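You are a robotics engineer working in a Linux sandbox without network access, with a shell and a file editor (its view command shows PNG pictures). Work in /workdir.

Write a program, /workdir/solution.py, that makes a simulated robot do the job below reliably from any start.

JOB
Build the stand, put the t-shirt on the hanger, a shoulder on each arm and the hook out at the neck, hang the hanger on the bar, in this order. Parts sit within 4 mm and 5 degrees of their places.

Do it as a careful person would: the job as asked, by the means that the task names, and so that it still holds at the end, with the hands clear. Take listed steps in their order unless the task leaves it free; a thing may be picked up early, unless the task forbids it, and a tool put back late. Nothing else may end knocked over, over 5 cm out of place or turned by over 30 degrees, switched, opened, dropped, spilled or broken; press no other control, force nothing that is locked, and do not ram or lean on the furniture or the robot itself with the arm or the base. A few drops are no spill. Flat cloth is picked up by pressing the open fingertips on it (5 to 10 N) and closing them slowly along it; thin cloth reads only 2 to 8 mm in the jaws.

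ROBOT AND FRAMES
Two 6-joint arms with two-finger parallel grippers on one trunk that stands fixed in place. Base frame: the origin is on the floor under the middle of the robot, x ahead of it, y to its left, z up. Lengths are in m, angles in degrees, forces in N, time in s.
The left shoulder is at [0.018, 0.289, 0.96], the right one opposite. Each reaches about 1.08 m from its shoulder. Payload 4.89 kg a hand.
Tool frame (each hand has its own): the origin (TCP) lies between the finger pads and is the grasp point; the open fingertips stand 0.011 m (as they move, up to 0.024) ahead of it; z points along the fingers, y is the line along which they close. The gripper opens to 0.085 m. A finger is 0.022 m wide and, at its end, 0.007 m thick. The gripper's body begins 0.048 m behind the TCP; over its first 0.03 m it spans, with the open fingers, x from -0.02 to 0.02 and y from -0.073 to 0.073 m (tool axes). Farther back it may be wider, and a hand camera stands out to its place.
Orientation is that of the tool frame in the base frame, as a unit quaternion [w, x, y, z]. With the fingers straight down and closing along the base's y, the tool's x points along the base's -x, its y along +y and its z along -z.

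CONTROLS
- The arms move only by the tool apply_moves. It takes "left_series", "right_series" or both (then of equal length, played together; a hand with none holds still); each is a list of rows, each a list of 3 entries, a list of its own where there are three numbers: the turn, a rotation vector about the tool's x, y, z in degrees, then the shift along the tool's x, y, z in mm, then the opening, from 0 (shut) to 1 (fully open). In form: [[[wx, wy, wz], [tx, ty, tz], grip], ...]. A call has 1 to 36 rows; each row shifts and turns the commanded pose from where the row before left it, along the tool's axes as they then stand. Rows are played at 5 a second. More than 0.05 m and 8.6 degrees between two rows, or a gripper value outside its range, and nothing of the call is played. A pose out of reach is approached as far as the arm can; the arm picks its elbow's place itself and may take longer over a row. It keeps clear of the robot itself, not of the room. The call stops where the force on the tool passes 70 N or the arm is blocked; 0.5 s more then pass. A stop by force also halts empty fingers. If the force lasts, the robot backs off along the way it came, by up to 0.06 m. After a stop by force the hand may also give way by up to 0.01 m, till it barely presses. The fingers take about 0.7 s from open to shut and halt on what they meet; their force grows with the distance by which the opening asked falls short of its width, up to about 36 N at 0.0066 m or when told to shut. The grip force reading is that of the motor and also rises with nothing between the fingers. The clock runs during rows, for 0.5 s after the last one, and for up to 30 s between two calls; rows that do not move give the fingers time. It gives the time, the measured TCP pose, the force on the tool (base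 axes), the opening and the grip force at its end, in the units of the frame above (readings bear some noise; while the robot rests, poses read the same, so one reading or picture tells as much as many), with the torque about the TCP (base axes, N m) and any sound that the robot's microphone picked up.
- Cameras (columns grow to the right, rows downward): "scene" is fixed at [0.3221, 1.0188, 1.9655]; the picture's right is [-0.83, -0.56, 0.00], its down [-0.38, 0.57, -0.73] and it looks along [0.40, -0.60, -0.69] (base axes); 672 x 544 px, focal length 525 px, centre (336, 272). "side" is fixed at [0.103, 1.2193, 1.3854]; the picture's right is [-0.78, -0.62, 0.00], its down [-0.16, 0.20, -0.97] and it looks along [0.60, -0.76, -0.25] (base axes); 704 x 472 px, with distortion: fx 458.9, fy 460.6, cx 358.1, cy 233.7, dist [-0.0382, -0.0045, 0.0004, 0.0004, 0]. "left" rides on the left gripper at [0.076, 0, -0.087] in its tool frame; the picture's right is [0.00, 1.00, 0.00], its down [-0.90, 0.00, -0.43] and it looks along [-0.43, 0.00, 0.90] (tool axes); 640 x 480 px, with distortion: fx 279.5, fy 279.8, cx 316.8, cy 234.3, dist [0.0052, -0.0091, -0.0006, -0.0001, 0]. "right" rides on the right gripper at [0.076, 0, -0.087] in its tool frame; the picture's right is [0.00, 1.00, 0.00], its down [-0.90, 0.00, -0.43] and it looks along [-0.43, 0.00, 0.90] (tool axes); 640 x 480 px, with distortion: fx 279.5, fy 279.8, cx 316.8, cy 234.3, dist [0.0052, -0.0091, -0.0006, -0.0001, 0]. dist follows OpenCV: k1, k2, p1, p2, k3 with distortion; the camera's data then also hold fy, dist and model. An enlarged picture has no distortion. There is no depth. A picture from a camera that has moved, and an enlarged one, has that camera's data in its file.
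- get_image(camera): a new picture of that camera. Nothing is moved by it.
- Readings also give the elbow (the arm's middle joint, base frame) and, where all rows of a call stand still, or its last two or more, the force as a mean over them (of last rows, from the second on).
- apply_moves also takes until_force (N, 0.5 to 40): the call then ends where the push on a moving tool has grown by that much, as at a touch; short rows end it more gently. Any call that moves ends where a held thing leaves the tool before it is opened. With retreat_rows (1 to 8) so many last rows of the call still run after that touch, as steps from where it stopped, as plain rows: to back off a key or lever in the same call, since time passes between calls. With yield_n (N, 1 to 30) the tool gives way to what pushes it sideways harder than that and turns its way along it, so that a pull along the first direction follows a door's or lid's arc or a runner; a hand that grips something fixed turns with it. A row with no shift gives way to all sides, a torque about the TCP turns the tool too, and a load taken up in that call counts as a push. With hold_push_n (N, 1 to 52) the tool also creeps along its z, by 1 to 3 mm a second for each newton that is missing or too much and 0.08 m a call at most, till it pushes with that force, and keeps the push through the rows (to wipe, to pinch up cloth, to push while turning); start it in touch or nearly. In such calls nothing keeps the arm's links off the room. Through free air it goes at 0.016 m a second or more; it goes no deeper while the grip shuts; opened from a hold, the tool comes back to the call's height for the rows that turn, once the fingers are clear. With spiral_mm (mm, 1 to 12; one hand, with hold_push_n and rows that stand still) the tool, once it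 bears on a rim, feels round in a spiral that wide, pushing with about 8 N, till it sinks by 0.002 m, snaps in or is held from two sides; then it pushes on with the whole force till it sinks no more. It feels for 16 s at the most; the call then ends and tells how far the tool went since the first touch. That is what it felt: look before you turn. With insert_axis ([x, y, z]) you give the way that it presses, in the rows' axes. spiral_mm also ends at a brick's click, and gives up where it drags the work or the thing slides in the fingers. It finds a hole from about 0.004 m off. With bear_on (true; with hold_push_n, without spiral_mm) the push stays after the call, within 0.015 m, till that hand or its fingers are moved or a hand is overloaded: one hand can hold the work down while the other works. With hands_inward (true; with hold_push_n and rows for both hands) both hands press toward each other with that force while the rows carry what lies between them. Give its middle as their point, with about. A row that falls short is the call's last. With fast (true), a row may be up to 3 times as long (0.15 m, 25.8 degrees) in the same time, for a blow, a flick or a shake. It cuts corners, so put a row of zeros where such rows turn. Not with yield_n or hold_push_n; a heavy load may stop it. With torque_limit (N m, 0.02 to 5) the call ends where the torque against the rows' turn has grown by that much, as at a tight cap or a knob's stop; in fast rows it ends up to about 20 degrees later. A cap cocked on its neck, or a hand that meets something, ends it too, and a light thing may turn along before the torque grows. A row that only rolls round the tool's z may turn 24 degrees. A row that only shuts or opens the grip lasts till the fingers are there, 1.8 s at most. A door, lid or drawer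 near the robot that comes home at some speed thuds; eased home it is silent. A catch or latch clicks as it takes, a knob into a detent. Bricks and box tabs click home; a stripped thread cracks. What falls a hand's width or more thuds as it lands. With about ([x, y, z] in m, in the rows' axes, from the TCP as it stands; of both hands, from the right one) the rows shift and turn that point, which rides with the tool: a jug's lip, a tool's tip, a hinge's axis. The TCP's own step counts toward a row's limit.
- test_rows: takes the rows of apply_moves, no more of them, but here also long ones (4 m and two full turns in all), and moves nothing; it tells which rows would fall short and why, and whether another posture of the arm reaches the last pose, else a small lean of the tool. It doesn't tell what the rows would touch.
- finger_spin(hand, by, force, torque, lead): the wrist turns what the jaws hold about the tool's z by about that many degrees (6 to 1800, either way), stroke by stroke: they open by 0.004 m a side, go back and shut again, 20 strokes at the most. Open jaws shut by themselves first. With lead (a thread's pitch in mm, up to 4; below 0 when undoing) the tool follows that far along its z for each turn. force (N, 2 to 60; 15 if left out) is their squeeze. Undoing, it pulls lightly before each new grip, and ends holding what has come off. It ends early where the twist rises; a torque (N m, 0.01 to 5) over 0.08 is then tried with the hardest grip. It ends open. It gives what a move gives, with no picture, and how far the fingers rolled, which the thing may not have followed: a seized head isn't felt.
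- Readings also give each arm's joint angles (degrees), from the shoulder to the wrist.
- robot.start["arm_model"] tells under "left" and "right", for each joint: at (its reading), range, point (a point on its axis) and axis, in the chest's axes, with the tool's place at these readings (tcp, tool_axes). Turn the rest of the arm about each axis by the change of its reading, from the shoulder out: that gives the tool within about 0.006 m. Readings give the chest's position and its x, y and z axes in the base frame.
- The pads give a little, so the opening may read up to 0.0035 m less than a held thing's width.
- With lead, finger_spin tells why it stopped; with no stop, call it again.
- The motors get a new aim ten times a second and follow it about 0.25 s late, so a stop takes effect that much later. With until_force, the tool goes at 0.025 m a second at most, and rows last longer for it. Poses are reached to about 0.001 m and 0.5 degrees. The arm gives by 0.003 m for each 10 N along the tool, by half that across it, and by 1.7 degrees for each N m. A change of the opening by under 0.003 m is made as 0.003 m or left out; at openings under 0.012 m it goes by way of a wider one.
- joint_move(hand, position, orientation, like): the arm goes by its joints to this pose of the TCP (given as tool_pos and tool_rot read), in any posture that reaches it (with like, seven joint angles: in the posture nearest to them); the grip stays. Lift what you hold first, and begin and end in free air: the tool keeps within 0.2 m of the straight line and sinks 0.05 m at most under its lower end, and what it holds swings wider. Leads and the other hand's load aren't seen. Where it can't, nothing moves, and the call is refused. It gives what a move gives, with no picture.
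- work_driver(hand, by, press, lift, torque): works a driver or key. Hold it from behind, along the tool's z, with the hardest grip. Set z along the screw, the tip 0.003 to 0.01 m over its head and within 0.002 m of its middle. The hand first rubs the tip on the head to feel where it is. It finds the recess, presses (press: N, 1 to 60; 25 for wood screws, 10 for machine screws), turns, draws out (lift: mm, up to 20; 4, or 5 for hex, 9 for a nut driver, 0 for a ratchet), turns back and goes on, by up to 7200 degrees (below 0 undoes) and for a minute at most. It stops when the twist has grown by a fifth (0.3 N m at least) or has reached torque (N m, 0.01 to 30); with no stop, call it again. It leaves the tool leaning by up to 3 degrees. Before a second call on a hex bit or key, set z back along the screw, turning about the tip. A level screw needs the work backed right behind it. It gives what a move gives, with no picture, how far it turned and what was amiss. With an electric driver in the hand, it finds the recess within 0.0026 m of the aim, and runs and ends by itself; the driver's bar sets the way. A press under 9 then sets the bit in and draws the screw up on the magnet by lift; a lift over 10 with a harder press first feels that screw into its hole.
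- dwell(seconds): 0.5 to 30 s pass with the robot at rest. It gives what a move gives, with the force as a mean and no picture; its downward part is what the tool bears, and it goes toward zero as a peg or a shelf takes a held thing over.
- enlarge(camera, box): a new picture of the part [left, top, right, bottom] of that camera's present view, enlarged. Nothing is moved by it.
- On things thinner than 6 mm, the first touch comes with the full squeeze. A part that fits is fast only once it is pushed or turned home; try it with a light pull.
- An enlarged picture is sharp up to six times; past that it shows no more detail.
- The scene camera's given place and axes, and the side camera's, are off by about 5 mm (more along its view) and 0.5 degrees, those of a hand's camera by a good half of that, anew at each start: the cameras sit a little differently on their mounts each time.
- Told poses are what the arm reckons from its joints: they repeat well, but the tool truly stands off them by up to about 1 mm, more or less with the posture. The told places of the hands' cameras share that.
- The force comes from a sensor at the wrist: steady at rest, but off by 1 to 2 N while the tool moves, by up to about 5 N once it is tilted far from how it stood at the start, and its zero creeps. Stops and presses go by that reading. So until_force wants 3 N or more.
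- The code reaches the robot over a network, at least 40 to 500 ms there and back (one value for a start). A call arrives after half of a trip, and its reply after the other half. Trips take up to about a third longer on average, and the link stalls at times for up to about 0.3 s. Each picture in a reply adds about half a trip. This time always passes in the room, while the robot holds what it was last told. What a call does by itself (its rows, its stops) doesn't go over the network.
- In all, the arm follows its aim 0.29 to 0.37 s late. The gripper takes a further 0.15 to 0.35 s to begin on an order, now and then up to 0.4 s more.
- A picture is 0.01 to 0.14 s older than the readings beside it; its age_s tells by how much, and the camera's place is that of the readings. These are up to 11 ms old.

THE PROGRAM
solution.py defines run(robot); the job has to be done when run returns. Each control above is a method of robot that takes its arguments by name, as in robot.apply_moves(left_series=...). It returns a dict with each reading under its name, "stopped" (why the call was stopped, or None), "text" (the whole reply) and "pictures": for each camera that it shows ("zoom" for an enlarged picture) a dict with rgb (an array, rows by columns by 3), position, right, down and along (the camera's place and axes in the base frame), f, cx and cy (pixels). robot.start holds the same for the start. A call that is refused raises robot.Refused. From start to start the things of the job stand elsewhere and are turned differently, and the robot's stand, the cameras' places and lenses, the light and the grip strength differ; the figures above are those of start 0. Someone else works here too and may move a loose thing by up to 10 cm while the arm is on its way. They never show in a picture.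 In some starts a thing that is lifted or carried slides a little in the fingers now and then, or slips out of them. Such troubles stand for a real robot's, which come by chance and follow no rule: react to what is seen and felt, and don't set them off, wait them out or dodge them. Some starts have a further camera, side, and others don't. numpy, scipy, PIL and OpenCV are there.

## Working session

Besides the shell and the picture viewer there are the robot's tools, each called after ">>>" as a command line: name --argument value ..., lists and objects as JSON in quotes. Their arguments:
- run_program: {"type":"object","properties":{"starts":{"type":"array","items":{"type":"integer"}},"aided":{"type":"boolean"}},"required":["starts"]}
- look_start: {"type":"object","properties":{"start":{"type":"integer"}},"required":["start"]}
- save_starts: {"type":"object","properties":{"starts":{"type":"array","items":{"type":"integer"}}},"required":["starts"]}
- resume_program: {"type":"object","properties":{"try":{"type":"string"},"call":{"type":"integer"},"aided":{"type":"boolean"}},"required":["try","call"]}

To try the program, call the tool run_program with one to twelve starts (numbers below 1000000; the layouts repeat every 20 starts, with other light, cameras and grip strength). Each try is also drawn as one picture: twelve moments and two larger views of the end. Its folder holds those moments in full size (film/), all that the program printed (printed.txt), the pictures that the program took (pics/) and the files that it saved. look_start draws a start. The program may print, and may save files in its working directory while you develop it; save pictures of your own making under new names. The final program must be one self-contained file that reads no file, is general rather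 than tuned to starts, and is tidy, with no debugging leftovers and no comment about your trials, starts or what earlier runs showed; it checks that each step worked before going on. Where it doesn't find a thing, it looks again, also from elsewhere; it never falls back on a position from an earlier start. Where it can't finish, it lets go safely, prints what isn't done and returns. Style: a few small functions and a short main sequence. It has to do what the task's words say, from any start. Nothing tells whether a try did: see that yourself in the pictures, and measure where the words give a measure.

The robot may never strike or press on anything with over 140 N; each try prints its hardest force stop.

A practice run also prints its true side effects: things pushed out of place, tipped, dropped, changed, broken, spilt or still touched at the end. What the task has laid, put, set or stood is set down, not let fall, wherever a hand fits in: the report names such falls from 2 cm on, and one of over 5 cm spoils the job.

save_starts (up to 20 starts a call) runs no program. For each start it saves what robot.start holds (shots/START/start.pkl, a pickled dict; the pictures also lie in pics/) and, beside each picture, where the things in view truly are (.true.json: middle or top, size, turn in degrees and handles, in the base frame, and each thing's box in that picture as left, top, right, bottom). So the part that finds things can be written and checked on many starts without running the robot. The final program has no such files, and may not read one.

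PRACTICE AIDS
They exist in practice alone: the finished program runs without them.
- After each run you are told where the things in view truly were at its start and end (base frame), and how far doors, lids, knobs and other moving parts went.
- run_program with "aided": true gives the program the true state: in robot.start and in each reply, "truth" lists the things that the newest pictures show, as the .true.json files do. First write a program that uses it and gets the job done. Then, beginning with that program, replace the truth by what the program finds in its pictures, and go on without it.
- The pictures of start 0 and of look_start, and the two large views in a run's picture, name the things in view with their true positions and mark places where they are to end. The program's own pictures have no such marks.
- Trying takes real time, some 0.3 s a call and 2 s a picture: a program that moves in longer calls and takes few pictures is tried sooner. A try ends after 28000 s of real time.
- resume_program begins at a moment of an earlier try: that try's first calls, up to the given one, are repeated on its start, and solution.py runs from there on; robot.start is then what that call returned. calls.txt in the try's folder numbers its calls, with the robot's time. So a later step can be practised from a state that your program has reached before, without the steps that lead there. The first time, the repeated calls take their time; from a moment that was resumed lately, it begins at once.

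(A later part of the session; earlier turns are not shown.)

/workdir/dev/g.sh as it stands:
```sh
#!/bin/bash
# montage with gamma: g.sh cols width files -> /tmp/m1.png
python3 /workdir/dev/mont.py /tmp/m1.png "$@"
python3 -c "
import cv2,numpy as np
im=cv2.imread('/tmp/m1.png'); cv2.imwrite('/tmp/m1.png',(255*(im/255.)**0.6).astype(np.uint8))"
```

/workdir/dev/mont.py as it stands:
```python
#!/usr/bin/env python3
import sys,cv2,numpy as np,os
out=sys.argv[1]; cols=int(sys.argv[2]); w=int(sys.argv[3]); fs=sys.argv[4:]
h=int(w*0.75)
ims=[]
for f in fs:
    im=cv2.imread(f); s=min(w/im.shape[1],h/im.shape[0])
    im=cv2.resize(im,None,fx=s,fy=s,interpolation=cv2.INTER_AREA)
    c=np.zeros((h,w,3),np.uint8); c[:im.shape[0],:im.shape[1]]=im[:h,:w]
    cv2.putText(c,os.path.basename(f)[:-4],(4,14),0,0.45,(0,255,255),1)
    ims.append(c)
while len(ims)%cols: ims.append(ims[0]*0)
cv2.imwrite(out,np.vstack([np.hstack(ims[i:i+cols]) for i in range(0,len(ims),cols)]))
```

View /tmp/m1.png

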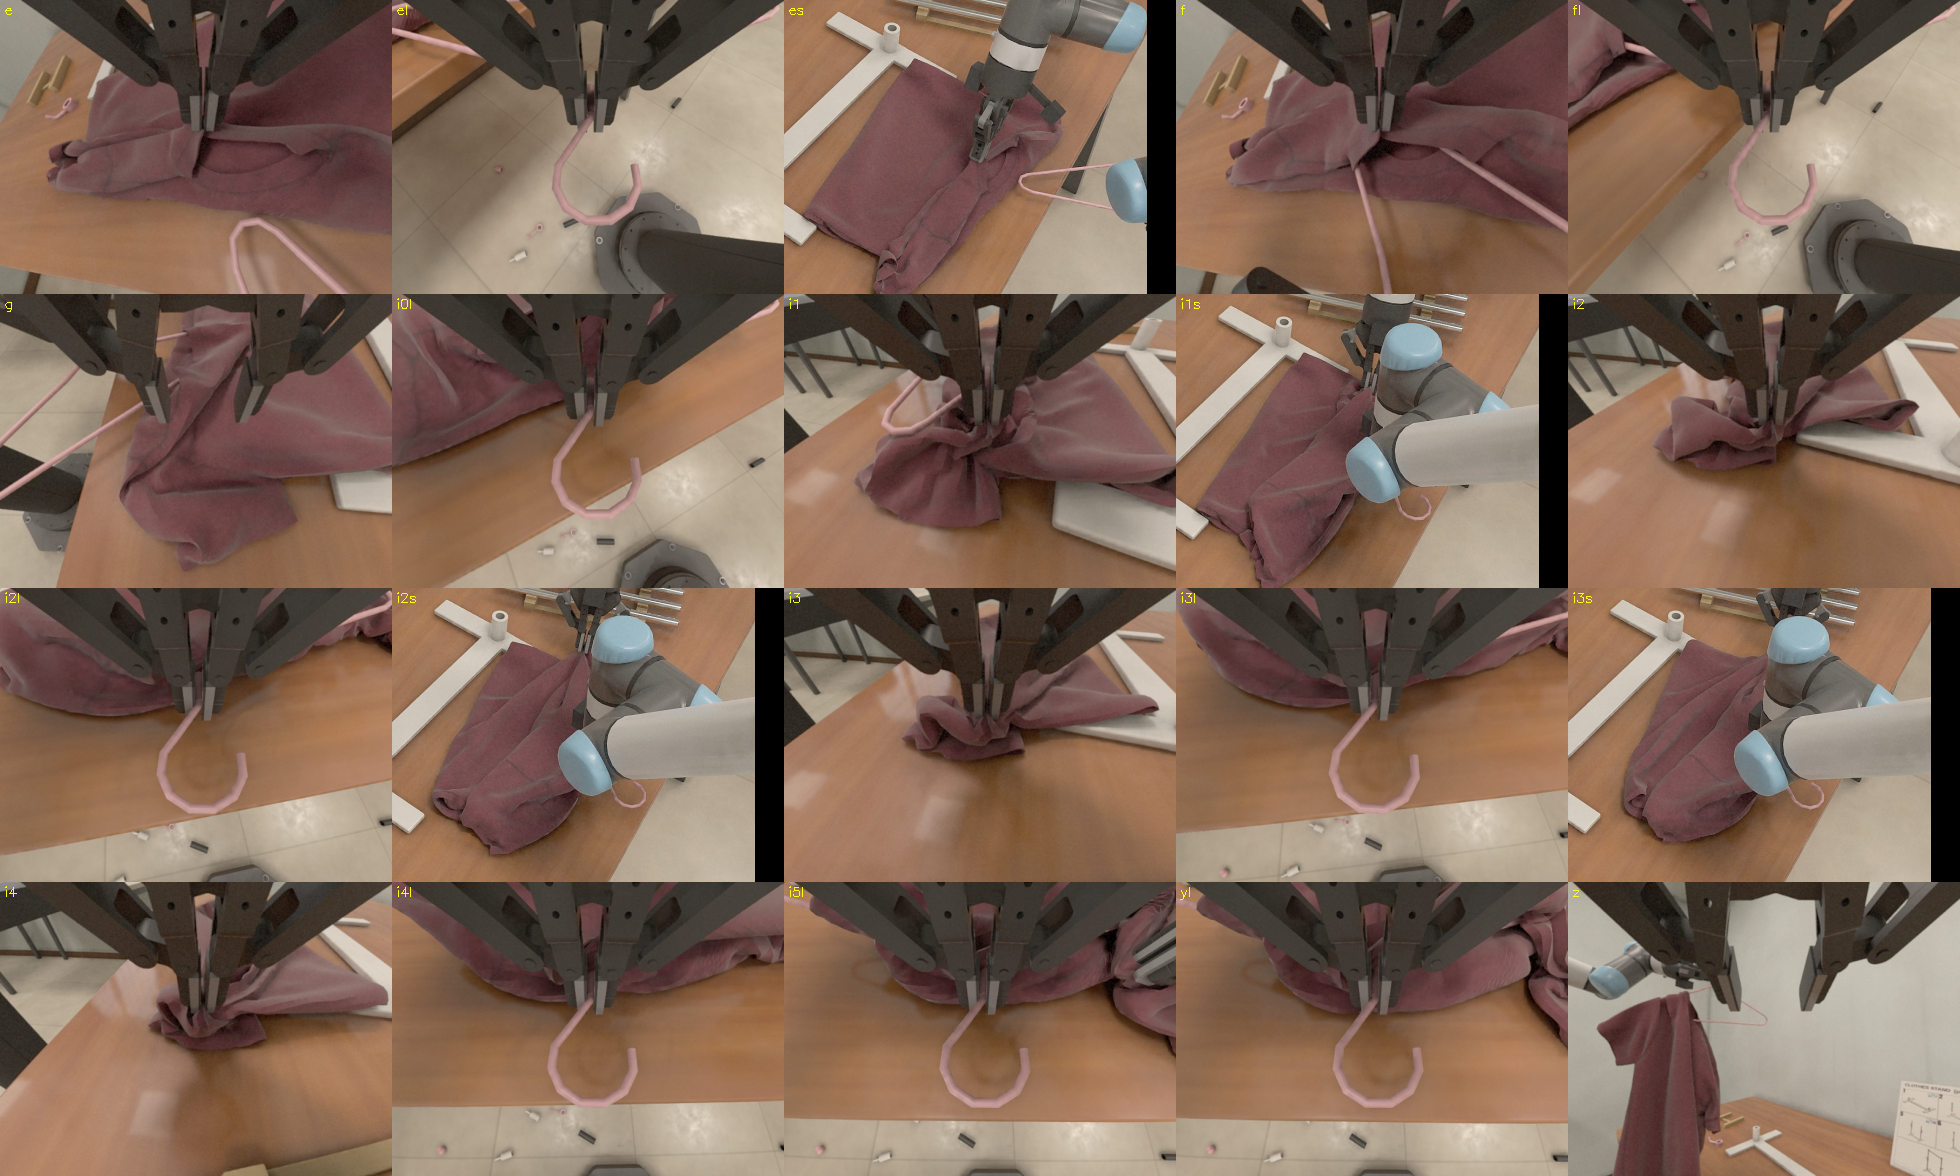

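```bash
cd /workdir && python3 - <<'E'
import cv2,numpy as np
def c(f,b,s=3):
    im=cv2.imread(f)[b[1]:b[3],b[0]:b[2]]; im=cv2.resize(im,(960,640),interpolation=cv2.INTER_CUBIC); return (255*(im/255.)**0.6).astype(np.uint8)
a=c('runs/016_start0/e.png',(240,150,600,390)); b=c('runs/016_start16/d.png',(270,150,480,290))
d=c('runs/016_start18/e.png',(140,130,560,410)); e=c('runs/016_start18/c.png',(230,20,470,180))
cv2.imwrite('/tmp/m1.png',np.vstack([np.hstack([a,b]),np.hstack([d,e])]))
E
dev/mont.py /tmp/m2.png 4 480 runs/016_start18/{f,g,z,zs}.png runs/016_start13/{e,f,z,zs}.png; grep -E "laid| a roll" runs/016_start{16,0,18}/log.txt | cut -c1-330
```

```text
runs/016_start16/log.txt:t=128.5 a roll 66.03551289874687 [[0.638, 0.252, 0.996], [0.681, 0.26, 0.814], [0.574, 0.302, 0.842], [0.639, 0.245, 1.362]] gaps 0.0019 0.0853 F [ 0.1 -0.2 -0.9] [ 0.8  0.  -1.3] T [-0.01, 0.01, 0.03] neck [0.583, 0.214, 1.083] [(-101.0, 90)]
runs/016_start16/log.txt:t=153.5 laid [[0.641, 0.205, 0.728], [0.649, -0.155, 0.722], [0.651, -0.179, 0.721], [0.676, 0.255, 0.73]] gaps 0.0508 0.0513 F [0.1 0.  0.1] [ 0.6 -0.2 -0.1] T [-0.01, 0.01, -0.01] neck [0.705, -0.026, 0.749] [(-101.0, 90)]
runs/016_start0/log.txt:t=98.7 a roll 69.91743472026911 [[0.638, 0.256, 0.998], [0.681, 0.266, 0.816], [0.575, 0.289, 0.844], [0.645, 0.249, 1.37]] gaps 0.0021 0.0851 F [ 0.   0.7 -0.5] [ 0.1 -1.1  1.8] T [-0.14, 0.04, 0.03] neck [0.6, 0.208, 1.087] [(-83.0, 90)]
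runs/016_start0/log.txt:t=117.2 laid [[0.638, 0.25, 0.722], [0.652, -0.083, 0.722], [0.571, -0.142, 0.721], [0.612, 0.335, 0.724]] gaps 0.0511 0.0508 F [-0.1 -0.7  0. ] [ 0.1 -0.1  0.5] T [0.09, -0.03, 0.0] neck [0.576, 0.044, 0.746] [(-83.0, 90)]
runs/016_start18/log.txt:t=105.4 a roll 93.10483858492967 [[0.646, 0.251, 0.998], [0.69, 0.266, 0.817], [0.589, 0.288, 0.845], [0.648, 0.244, 1.376]] gaps 0.0021 0.0852 F [ 0.1 -0.2 -1.9] [-1.7  3.3  0.9] T [0.0, -0.03, 0.01] neck [0.608, 0.202, 1.089] [(-81.0, 90)]
runs/016_start18/log.txt:t=129.4 laid [[0.833, 0.131, 0.739], [0.829, -0.222, 0.723], [0.639, -0.249, 0.721], [0.672, 0.202, 0.729]] gaps 0.0513 0.0516 F [-0.2 -0.3 -0.5] [ 0.2  0.  -0.5] T [0.06, -0.04, -0.03] neck [0.65, -0.101, 0.747] [(-81.0, 90)]
```

View /tmp/m1.png

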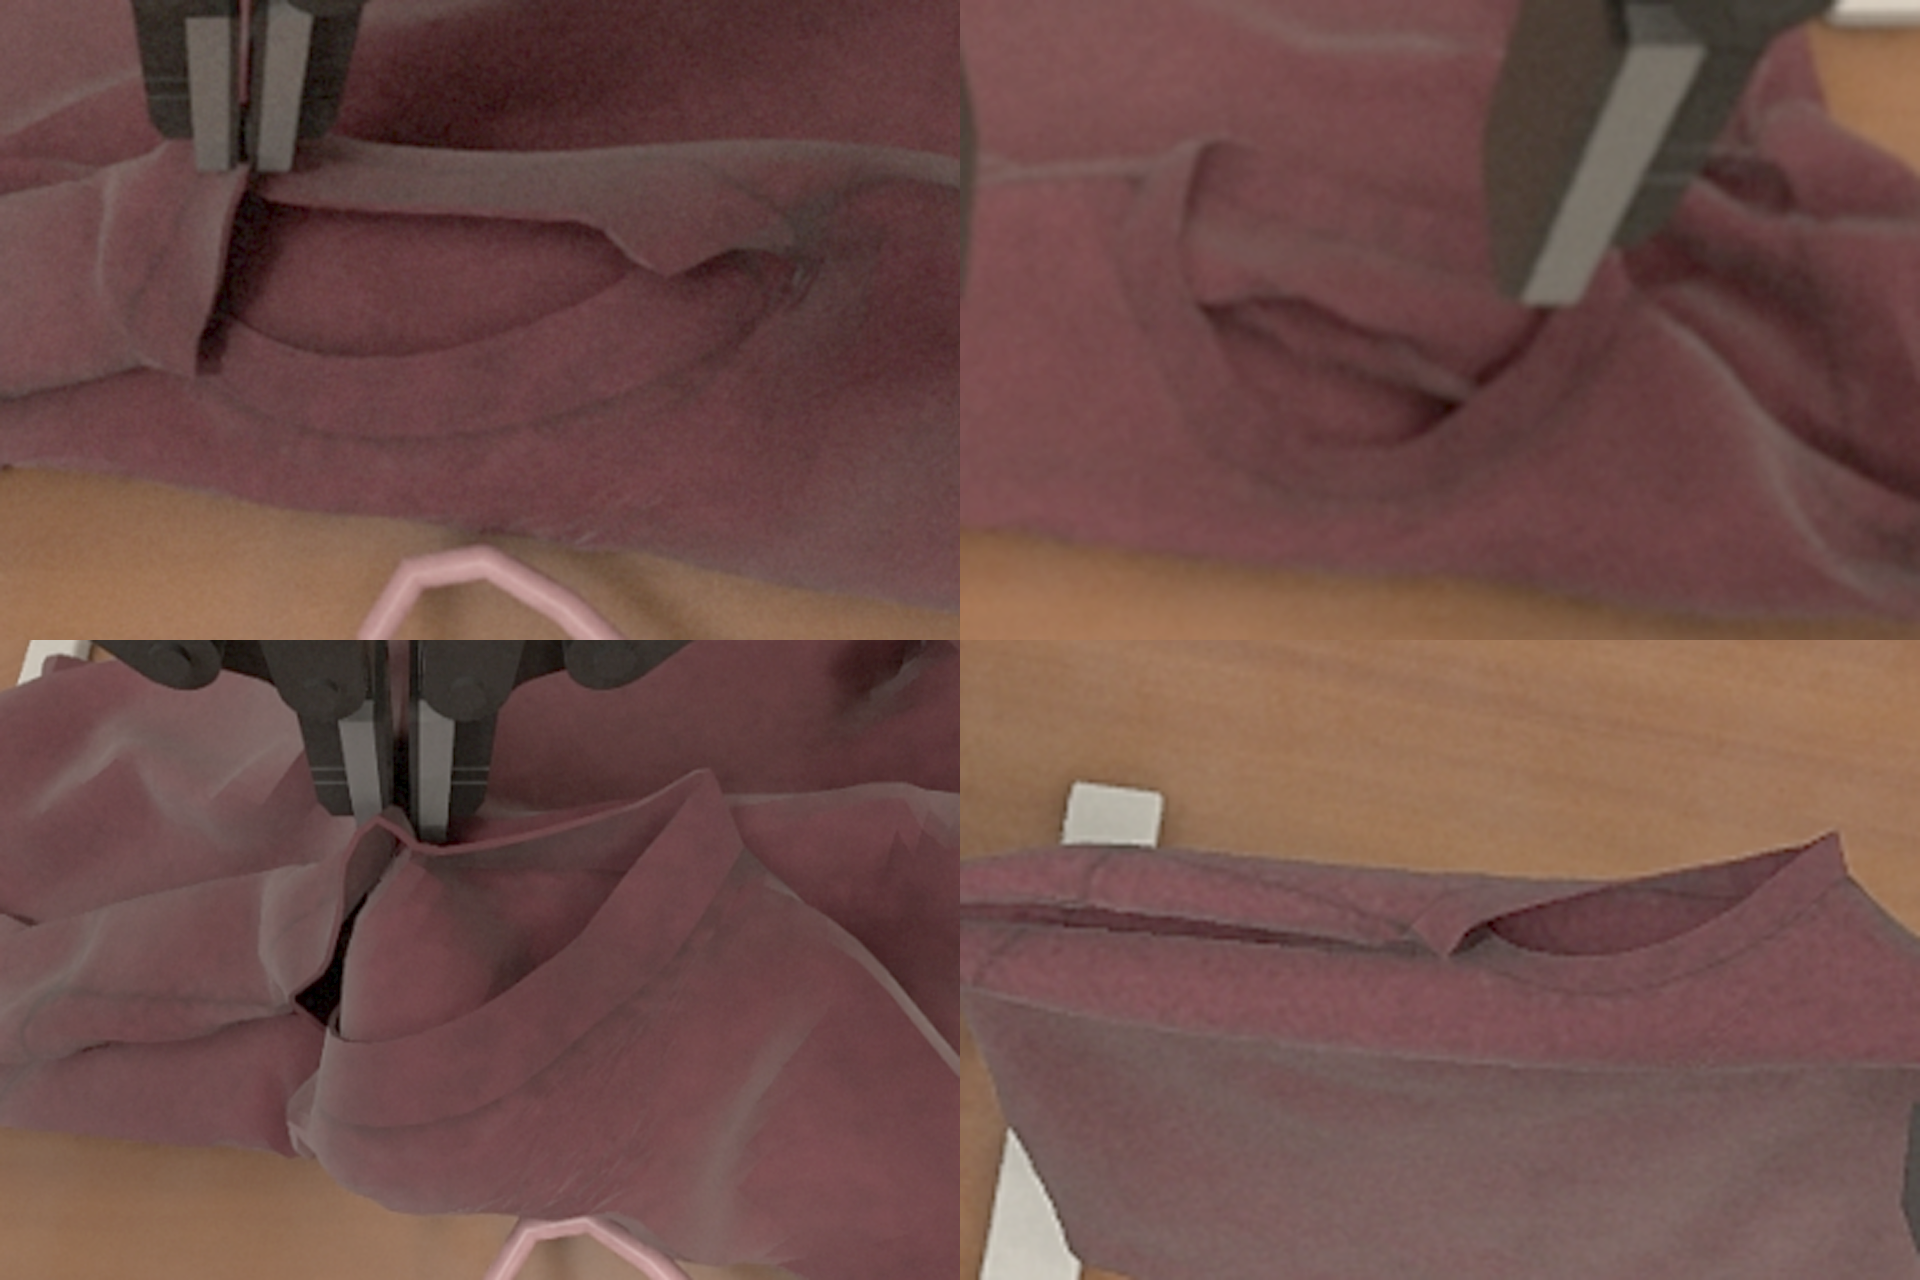

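View /tmp/m2.png

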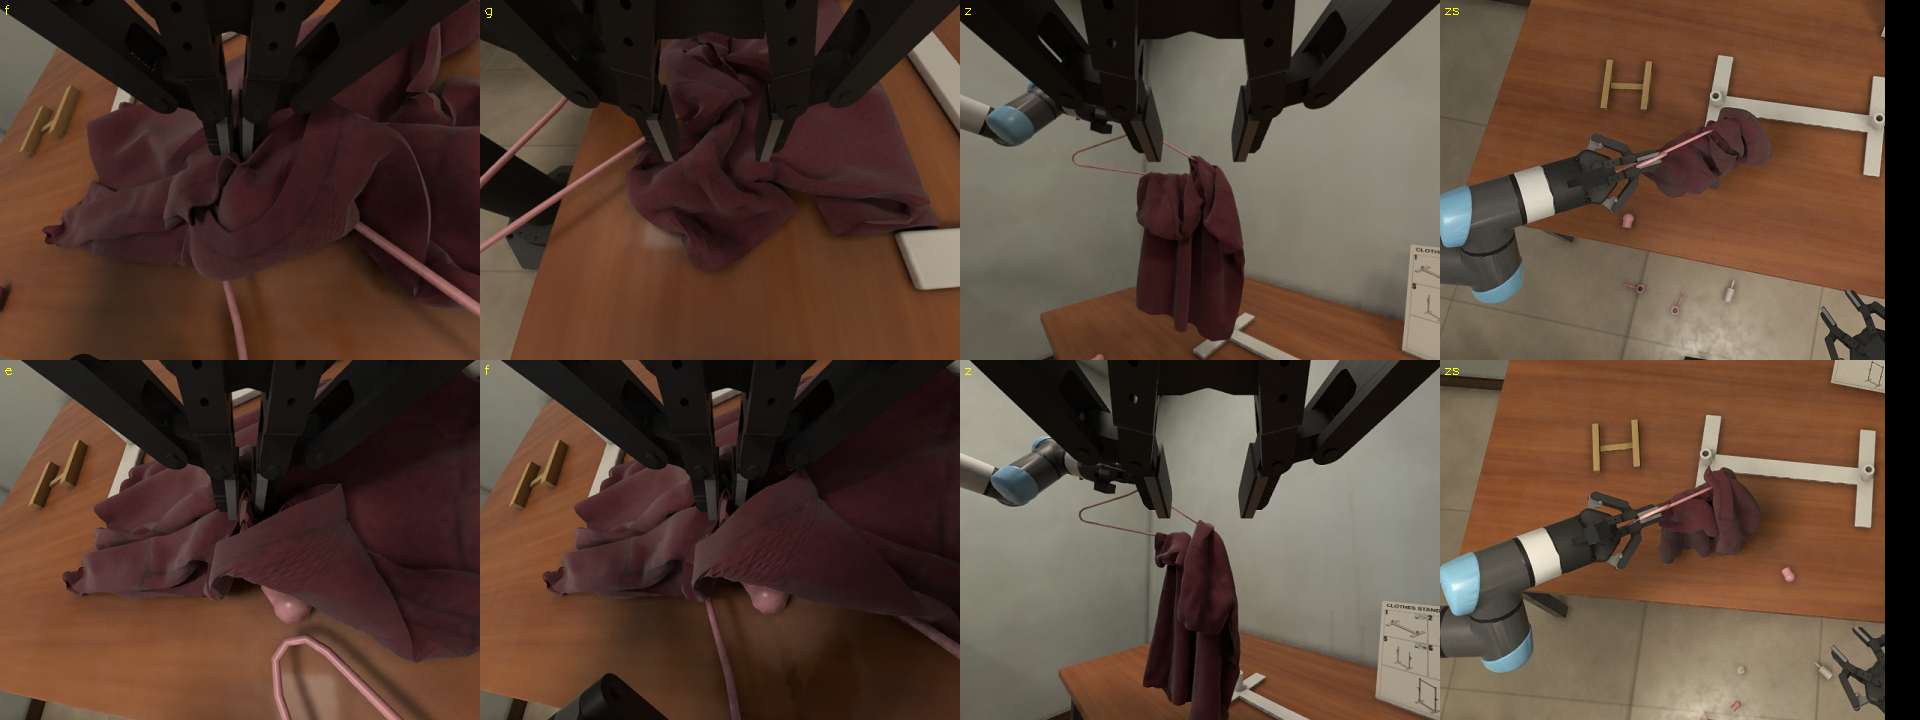

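```bash
cd /workdir
ls -l --time-style=full-iso runs/016_start0/*.png runs/016_start0/log.txt | awk '{print $7,$9}' | sort | head -8; head -3 runs/016_start0/calls.txt | cut -c1-200; dev/g.sh 4 490 runs/016_start{16,18,11,15}/{a,b}.png runs/016_start{13,14,0,10}/a.png
```

```text
00:00:00.000000000 runs/016_start0/film.png
00:00:16.532430804 runs/016_start0/i1.png
00:00:19.512430929 runs/016_start0/i1l.png
00:00:23.040431078 runs/016_start0/i1s.png
00:01:20.068433483 runs/016_start0/i2.png
00:01:23.020433608 runs/016_start0/i2l.png
00:01:26.408433751 runs/016_start0/i2s.png
00:02:04.892435374 runs/016_start0/i3.png
1 3.5 s apply_moves
2 5.0 s apply_moves
3 6.3 s apply_moves
```

View /tmp/m1.png

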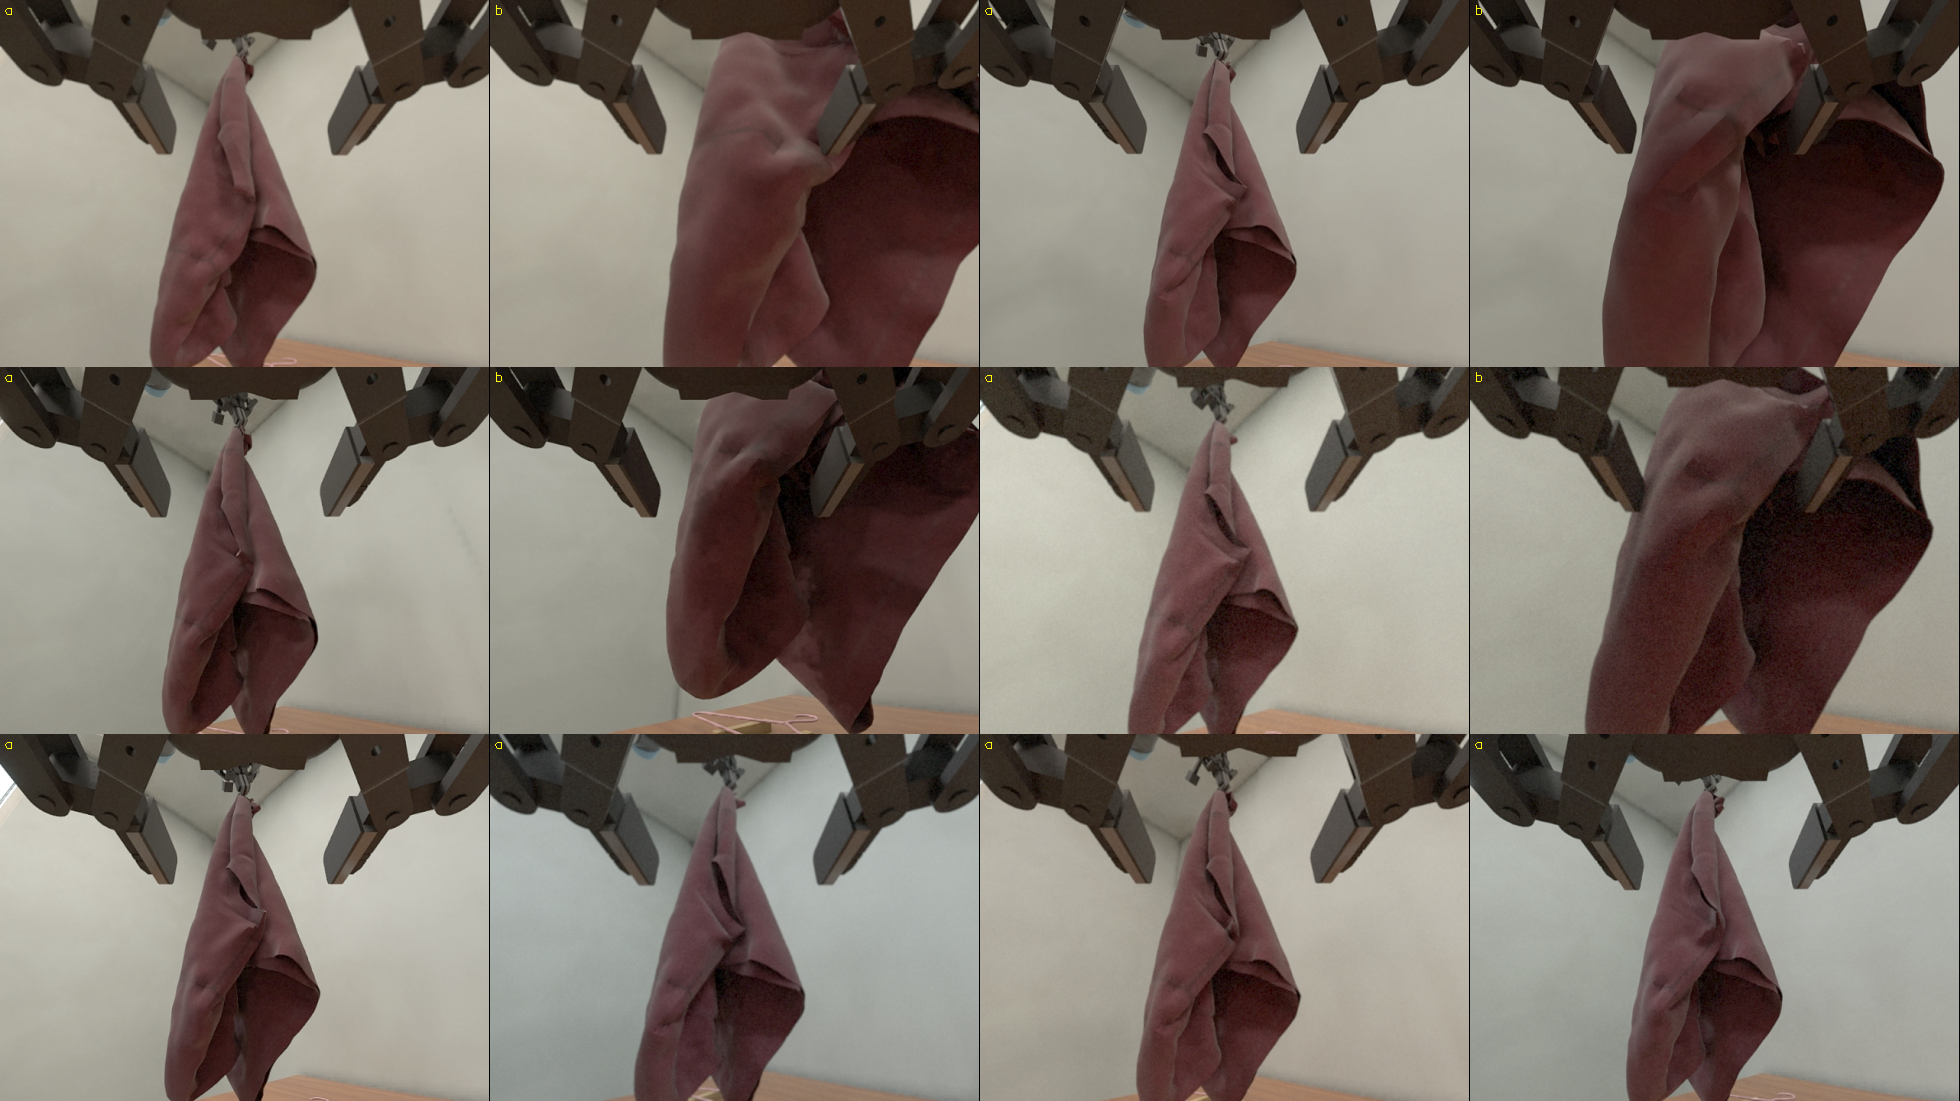

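```bash
cd /workdir && for n in 0 11; do ls -ltr --time-style=full-iso runs/016_start$n/{a,b,c,d,e,f,g,i0,i5,y,z}.png runs/016_start$n/solution.py | awk '{printf "%s %s; ", substr($7,1,8), $9}' | sed 's#runs/016_start[0-9]*/##g'; echo; cut -d' ' -f1,2 runs/016_start$n/log.txt | tr '\n' ';'; echo; done
```

```text
23:29:52 solution.py; 23:38:22 a.png; 23:39:20 b.png; 23:43:09 c.png; 23:47:48 d.png; 23:52:36 e.png; 23:53:53 f.png; 23:55:32 g.png; 23:59:32 i0.png; 00:04:09 i5.png; 00:05:40 y.png; 00:07:19 z.png; 
t=98.7 a;t=103.1 grasp;t=106.6 spread;t=117.2 laid;t=135.5 touch;t=138.4 pinch;t=140.9 e;t=143.5 f;t=154.5 ear;t=157.4 i0;t=159.2 i1;t=161.4 i2;t=163.0 i3;t=164.9 i4;t=167.7 i5;t=171.4 y;t=177.0 z;
23:29:56 solution.py; 23:39:31 a.png; 23:40:43 b.png; 23:44:57 c.png; 23:49:56 d.png; 23:54:45 e.png; 23:56:36 f.png; 23:59:21 g.png; 00:02:28 i0.png; 00:08:54 i5.png; 00:10:33 y.png; 00:11:26 z.png; 
t=120.9 a;t=127.2 grasp;t=131.5 spread;t=143.0 laid;t=162.5 touch;t=165.2 pinch;t=168.0 e;t=171.6 f;t=182.4 ear;t=185.4 i0;t=188.4 i1;t=191.4 i2;t=194.1 i3;t=196.9 i4;t=200.6 i5;t=205.7 y;t=212.4 z;
```

```bash
cd /workdir
grep -h " a roll" runs/012_start{16,18,14}/log.txt | cut -c1-200; python3 - <<'E'
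import cv2,numpy as np
def c(f,b):
    im=cv2.imread(f)[b[1]:b[3],b[0]:b[2]]; im=cv2.resize(im,(390,520),interpolation=cv2.INTER_CUBIC); return (255*(im/255.)**0.55).astype(np.uint8)
rows=[]
for n in (16,18,14):
    d=f'runs/012_start{n}/'
    rows.append(np.hstack([c(d+'a.png',(230,200,410,440)),c(d+'b.png',(200,120,440,440)),c(d+'c.png',(200,120,440,440)),c(d+'d.png',(200,120,440,440)),c(d+'e.png',(170,60,470,460))]))
cv2.imwrite('/tmp/m1.png',np.vstack(rows))
E
```

```text
t=19.7 a roll -165.94539590092288 gaps 0.0019 0.0853 F [-0.2 -0.5 -0.3] [ 0.1  0.9 -0.6] TL [0.08, -0.02, -0.03] neck [0.627, 0.178, 1.085]
t=17.7 a roll -150.78482460299188 gaps 0.0021 0.0852 F [ 0.3  0.  -1.8] [-1.8  3.3  0.9] TL [0.0, 0.01, -0.07] neck [0.63, 0.179, 1.082]
t=16.8 a roll -140.46227152342223 gaps 0.002 0.0851 F [-0.2  2.  -0.5] [-0.8  2.7 -4.6] TL [-0.32, -0.02, -0.13] neck [0.617, 0.184, 1.082]
```

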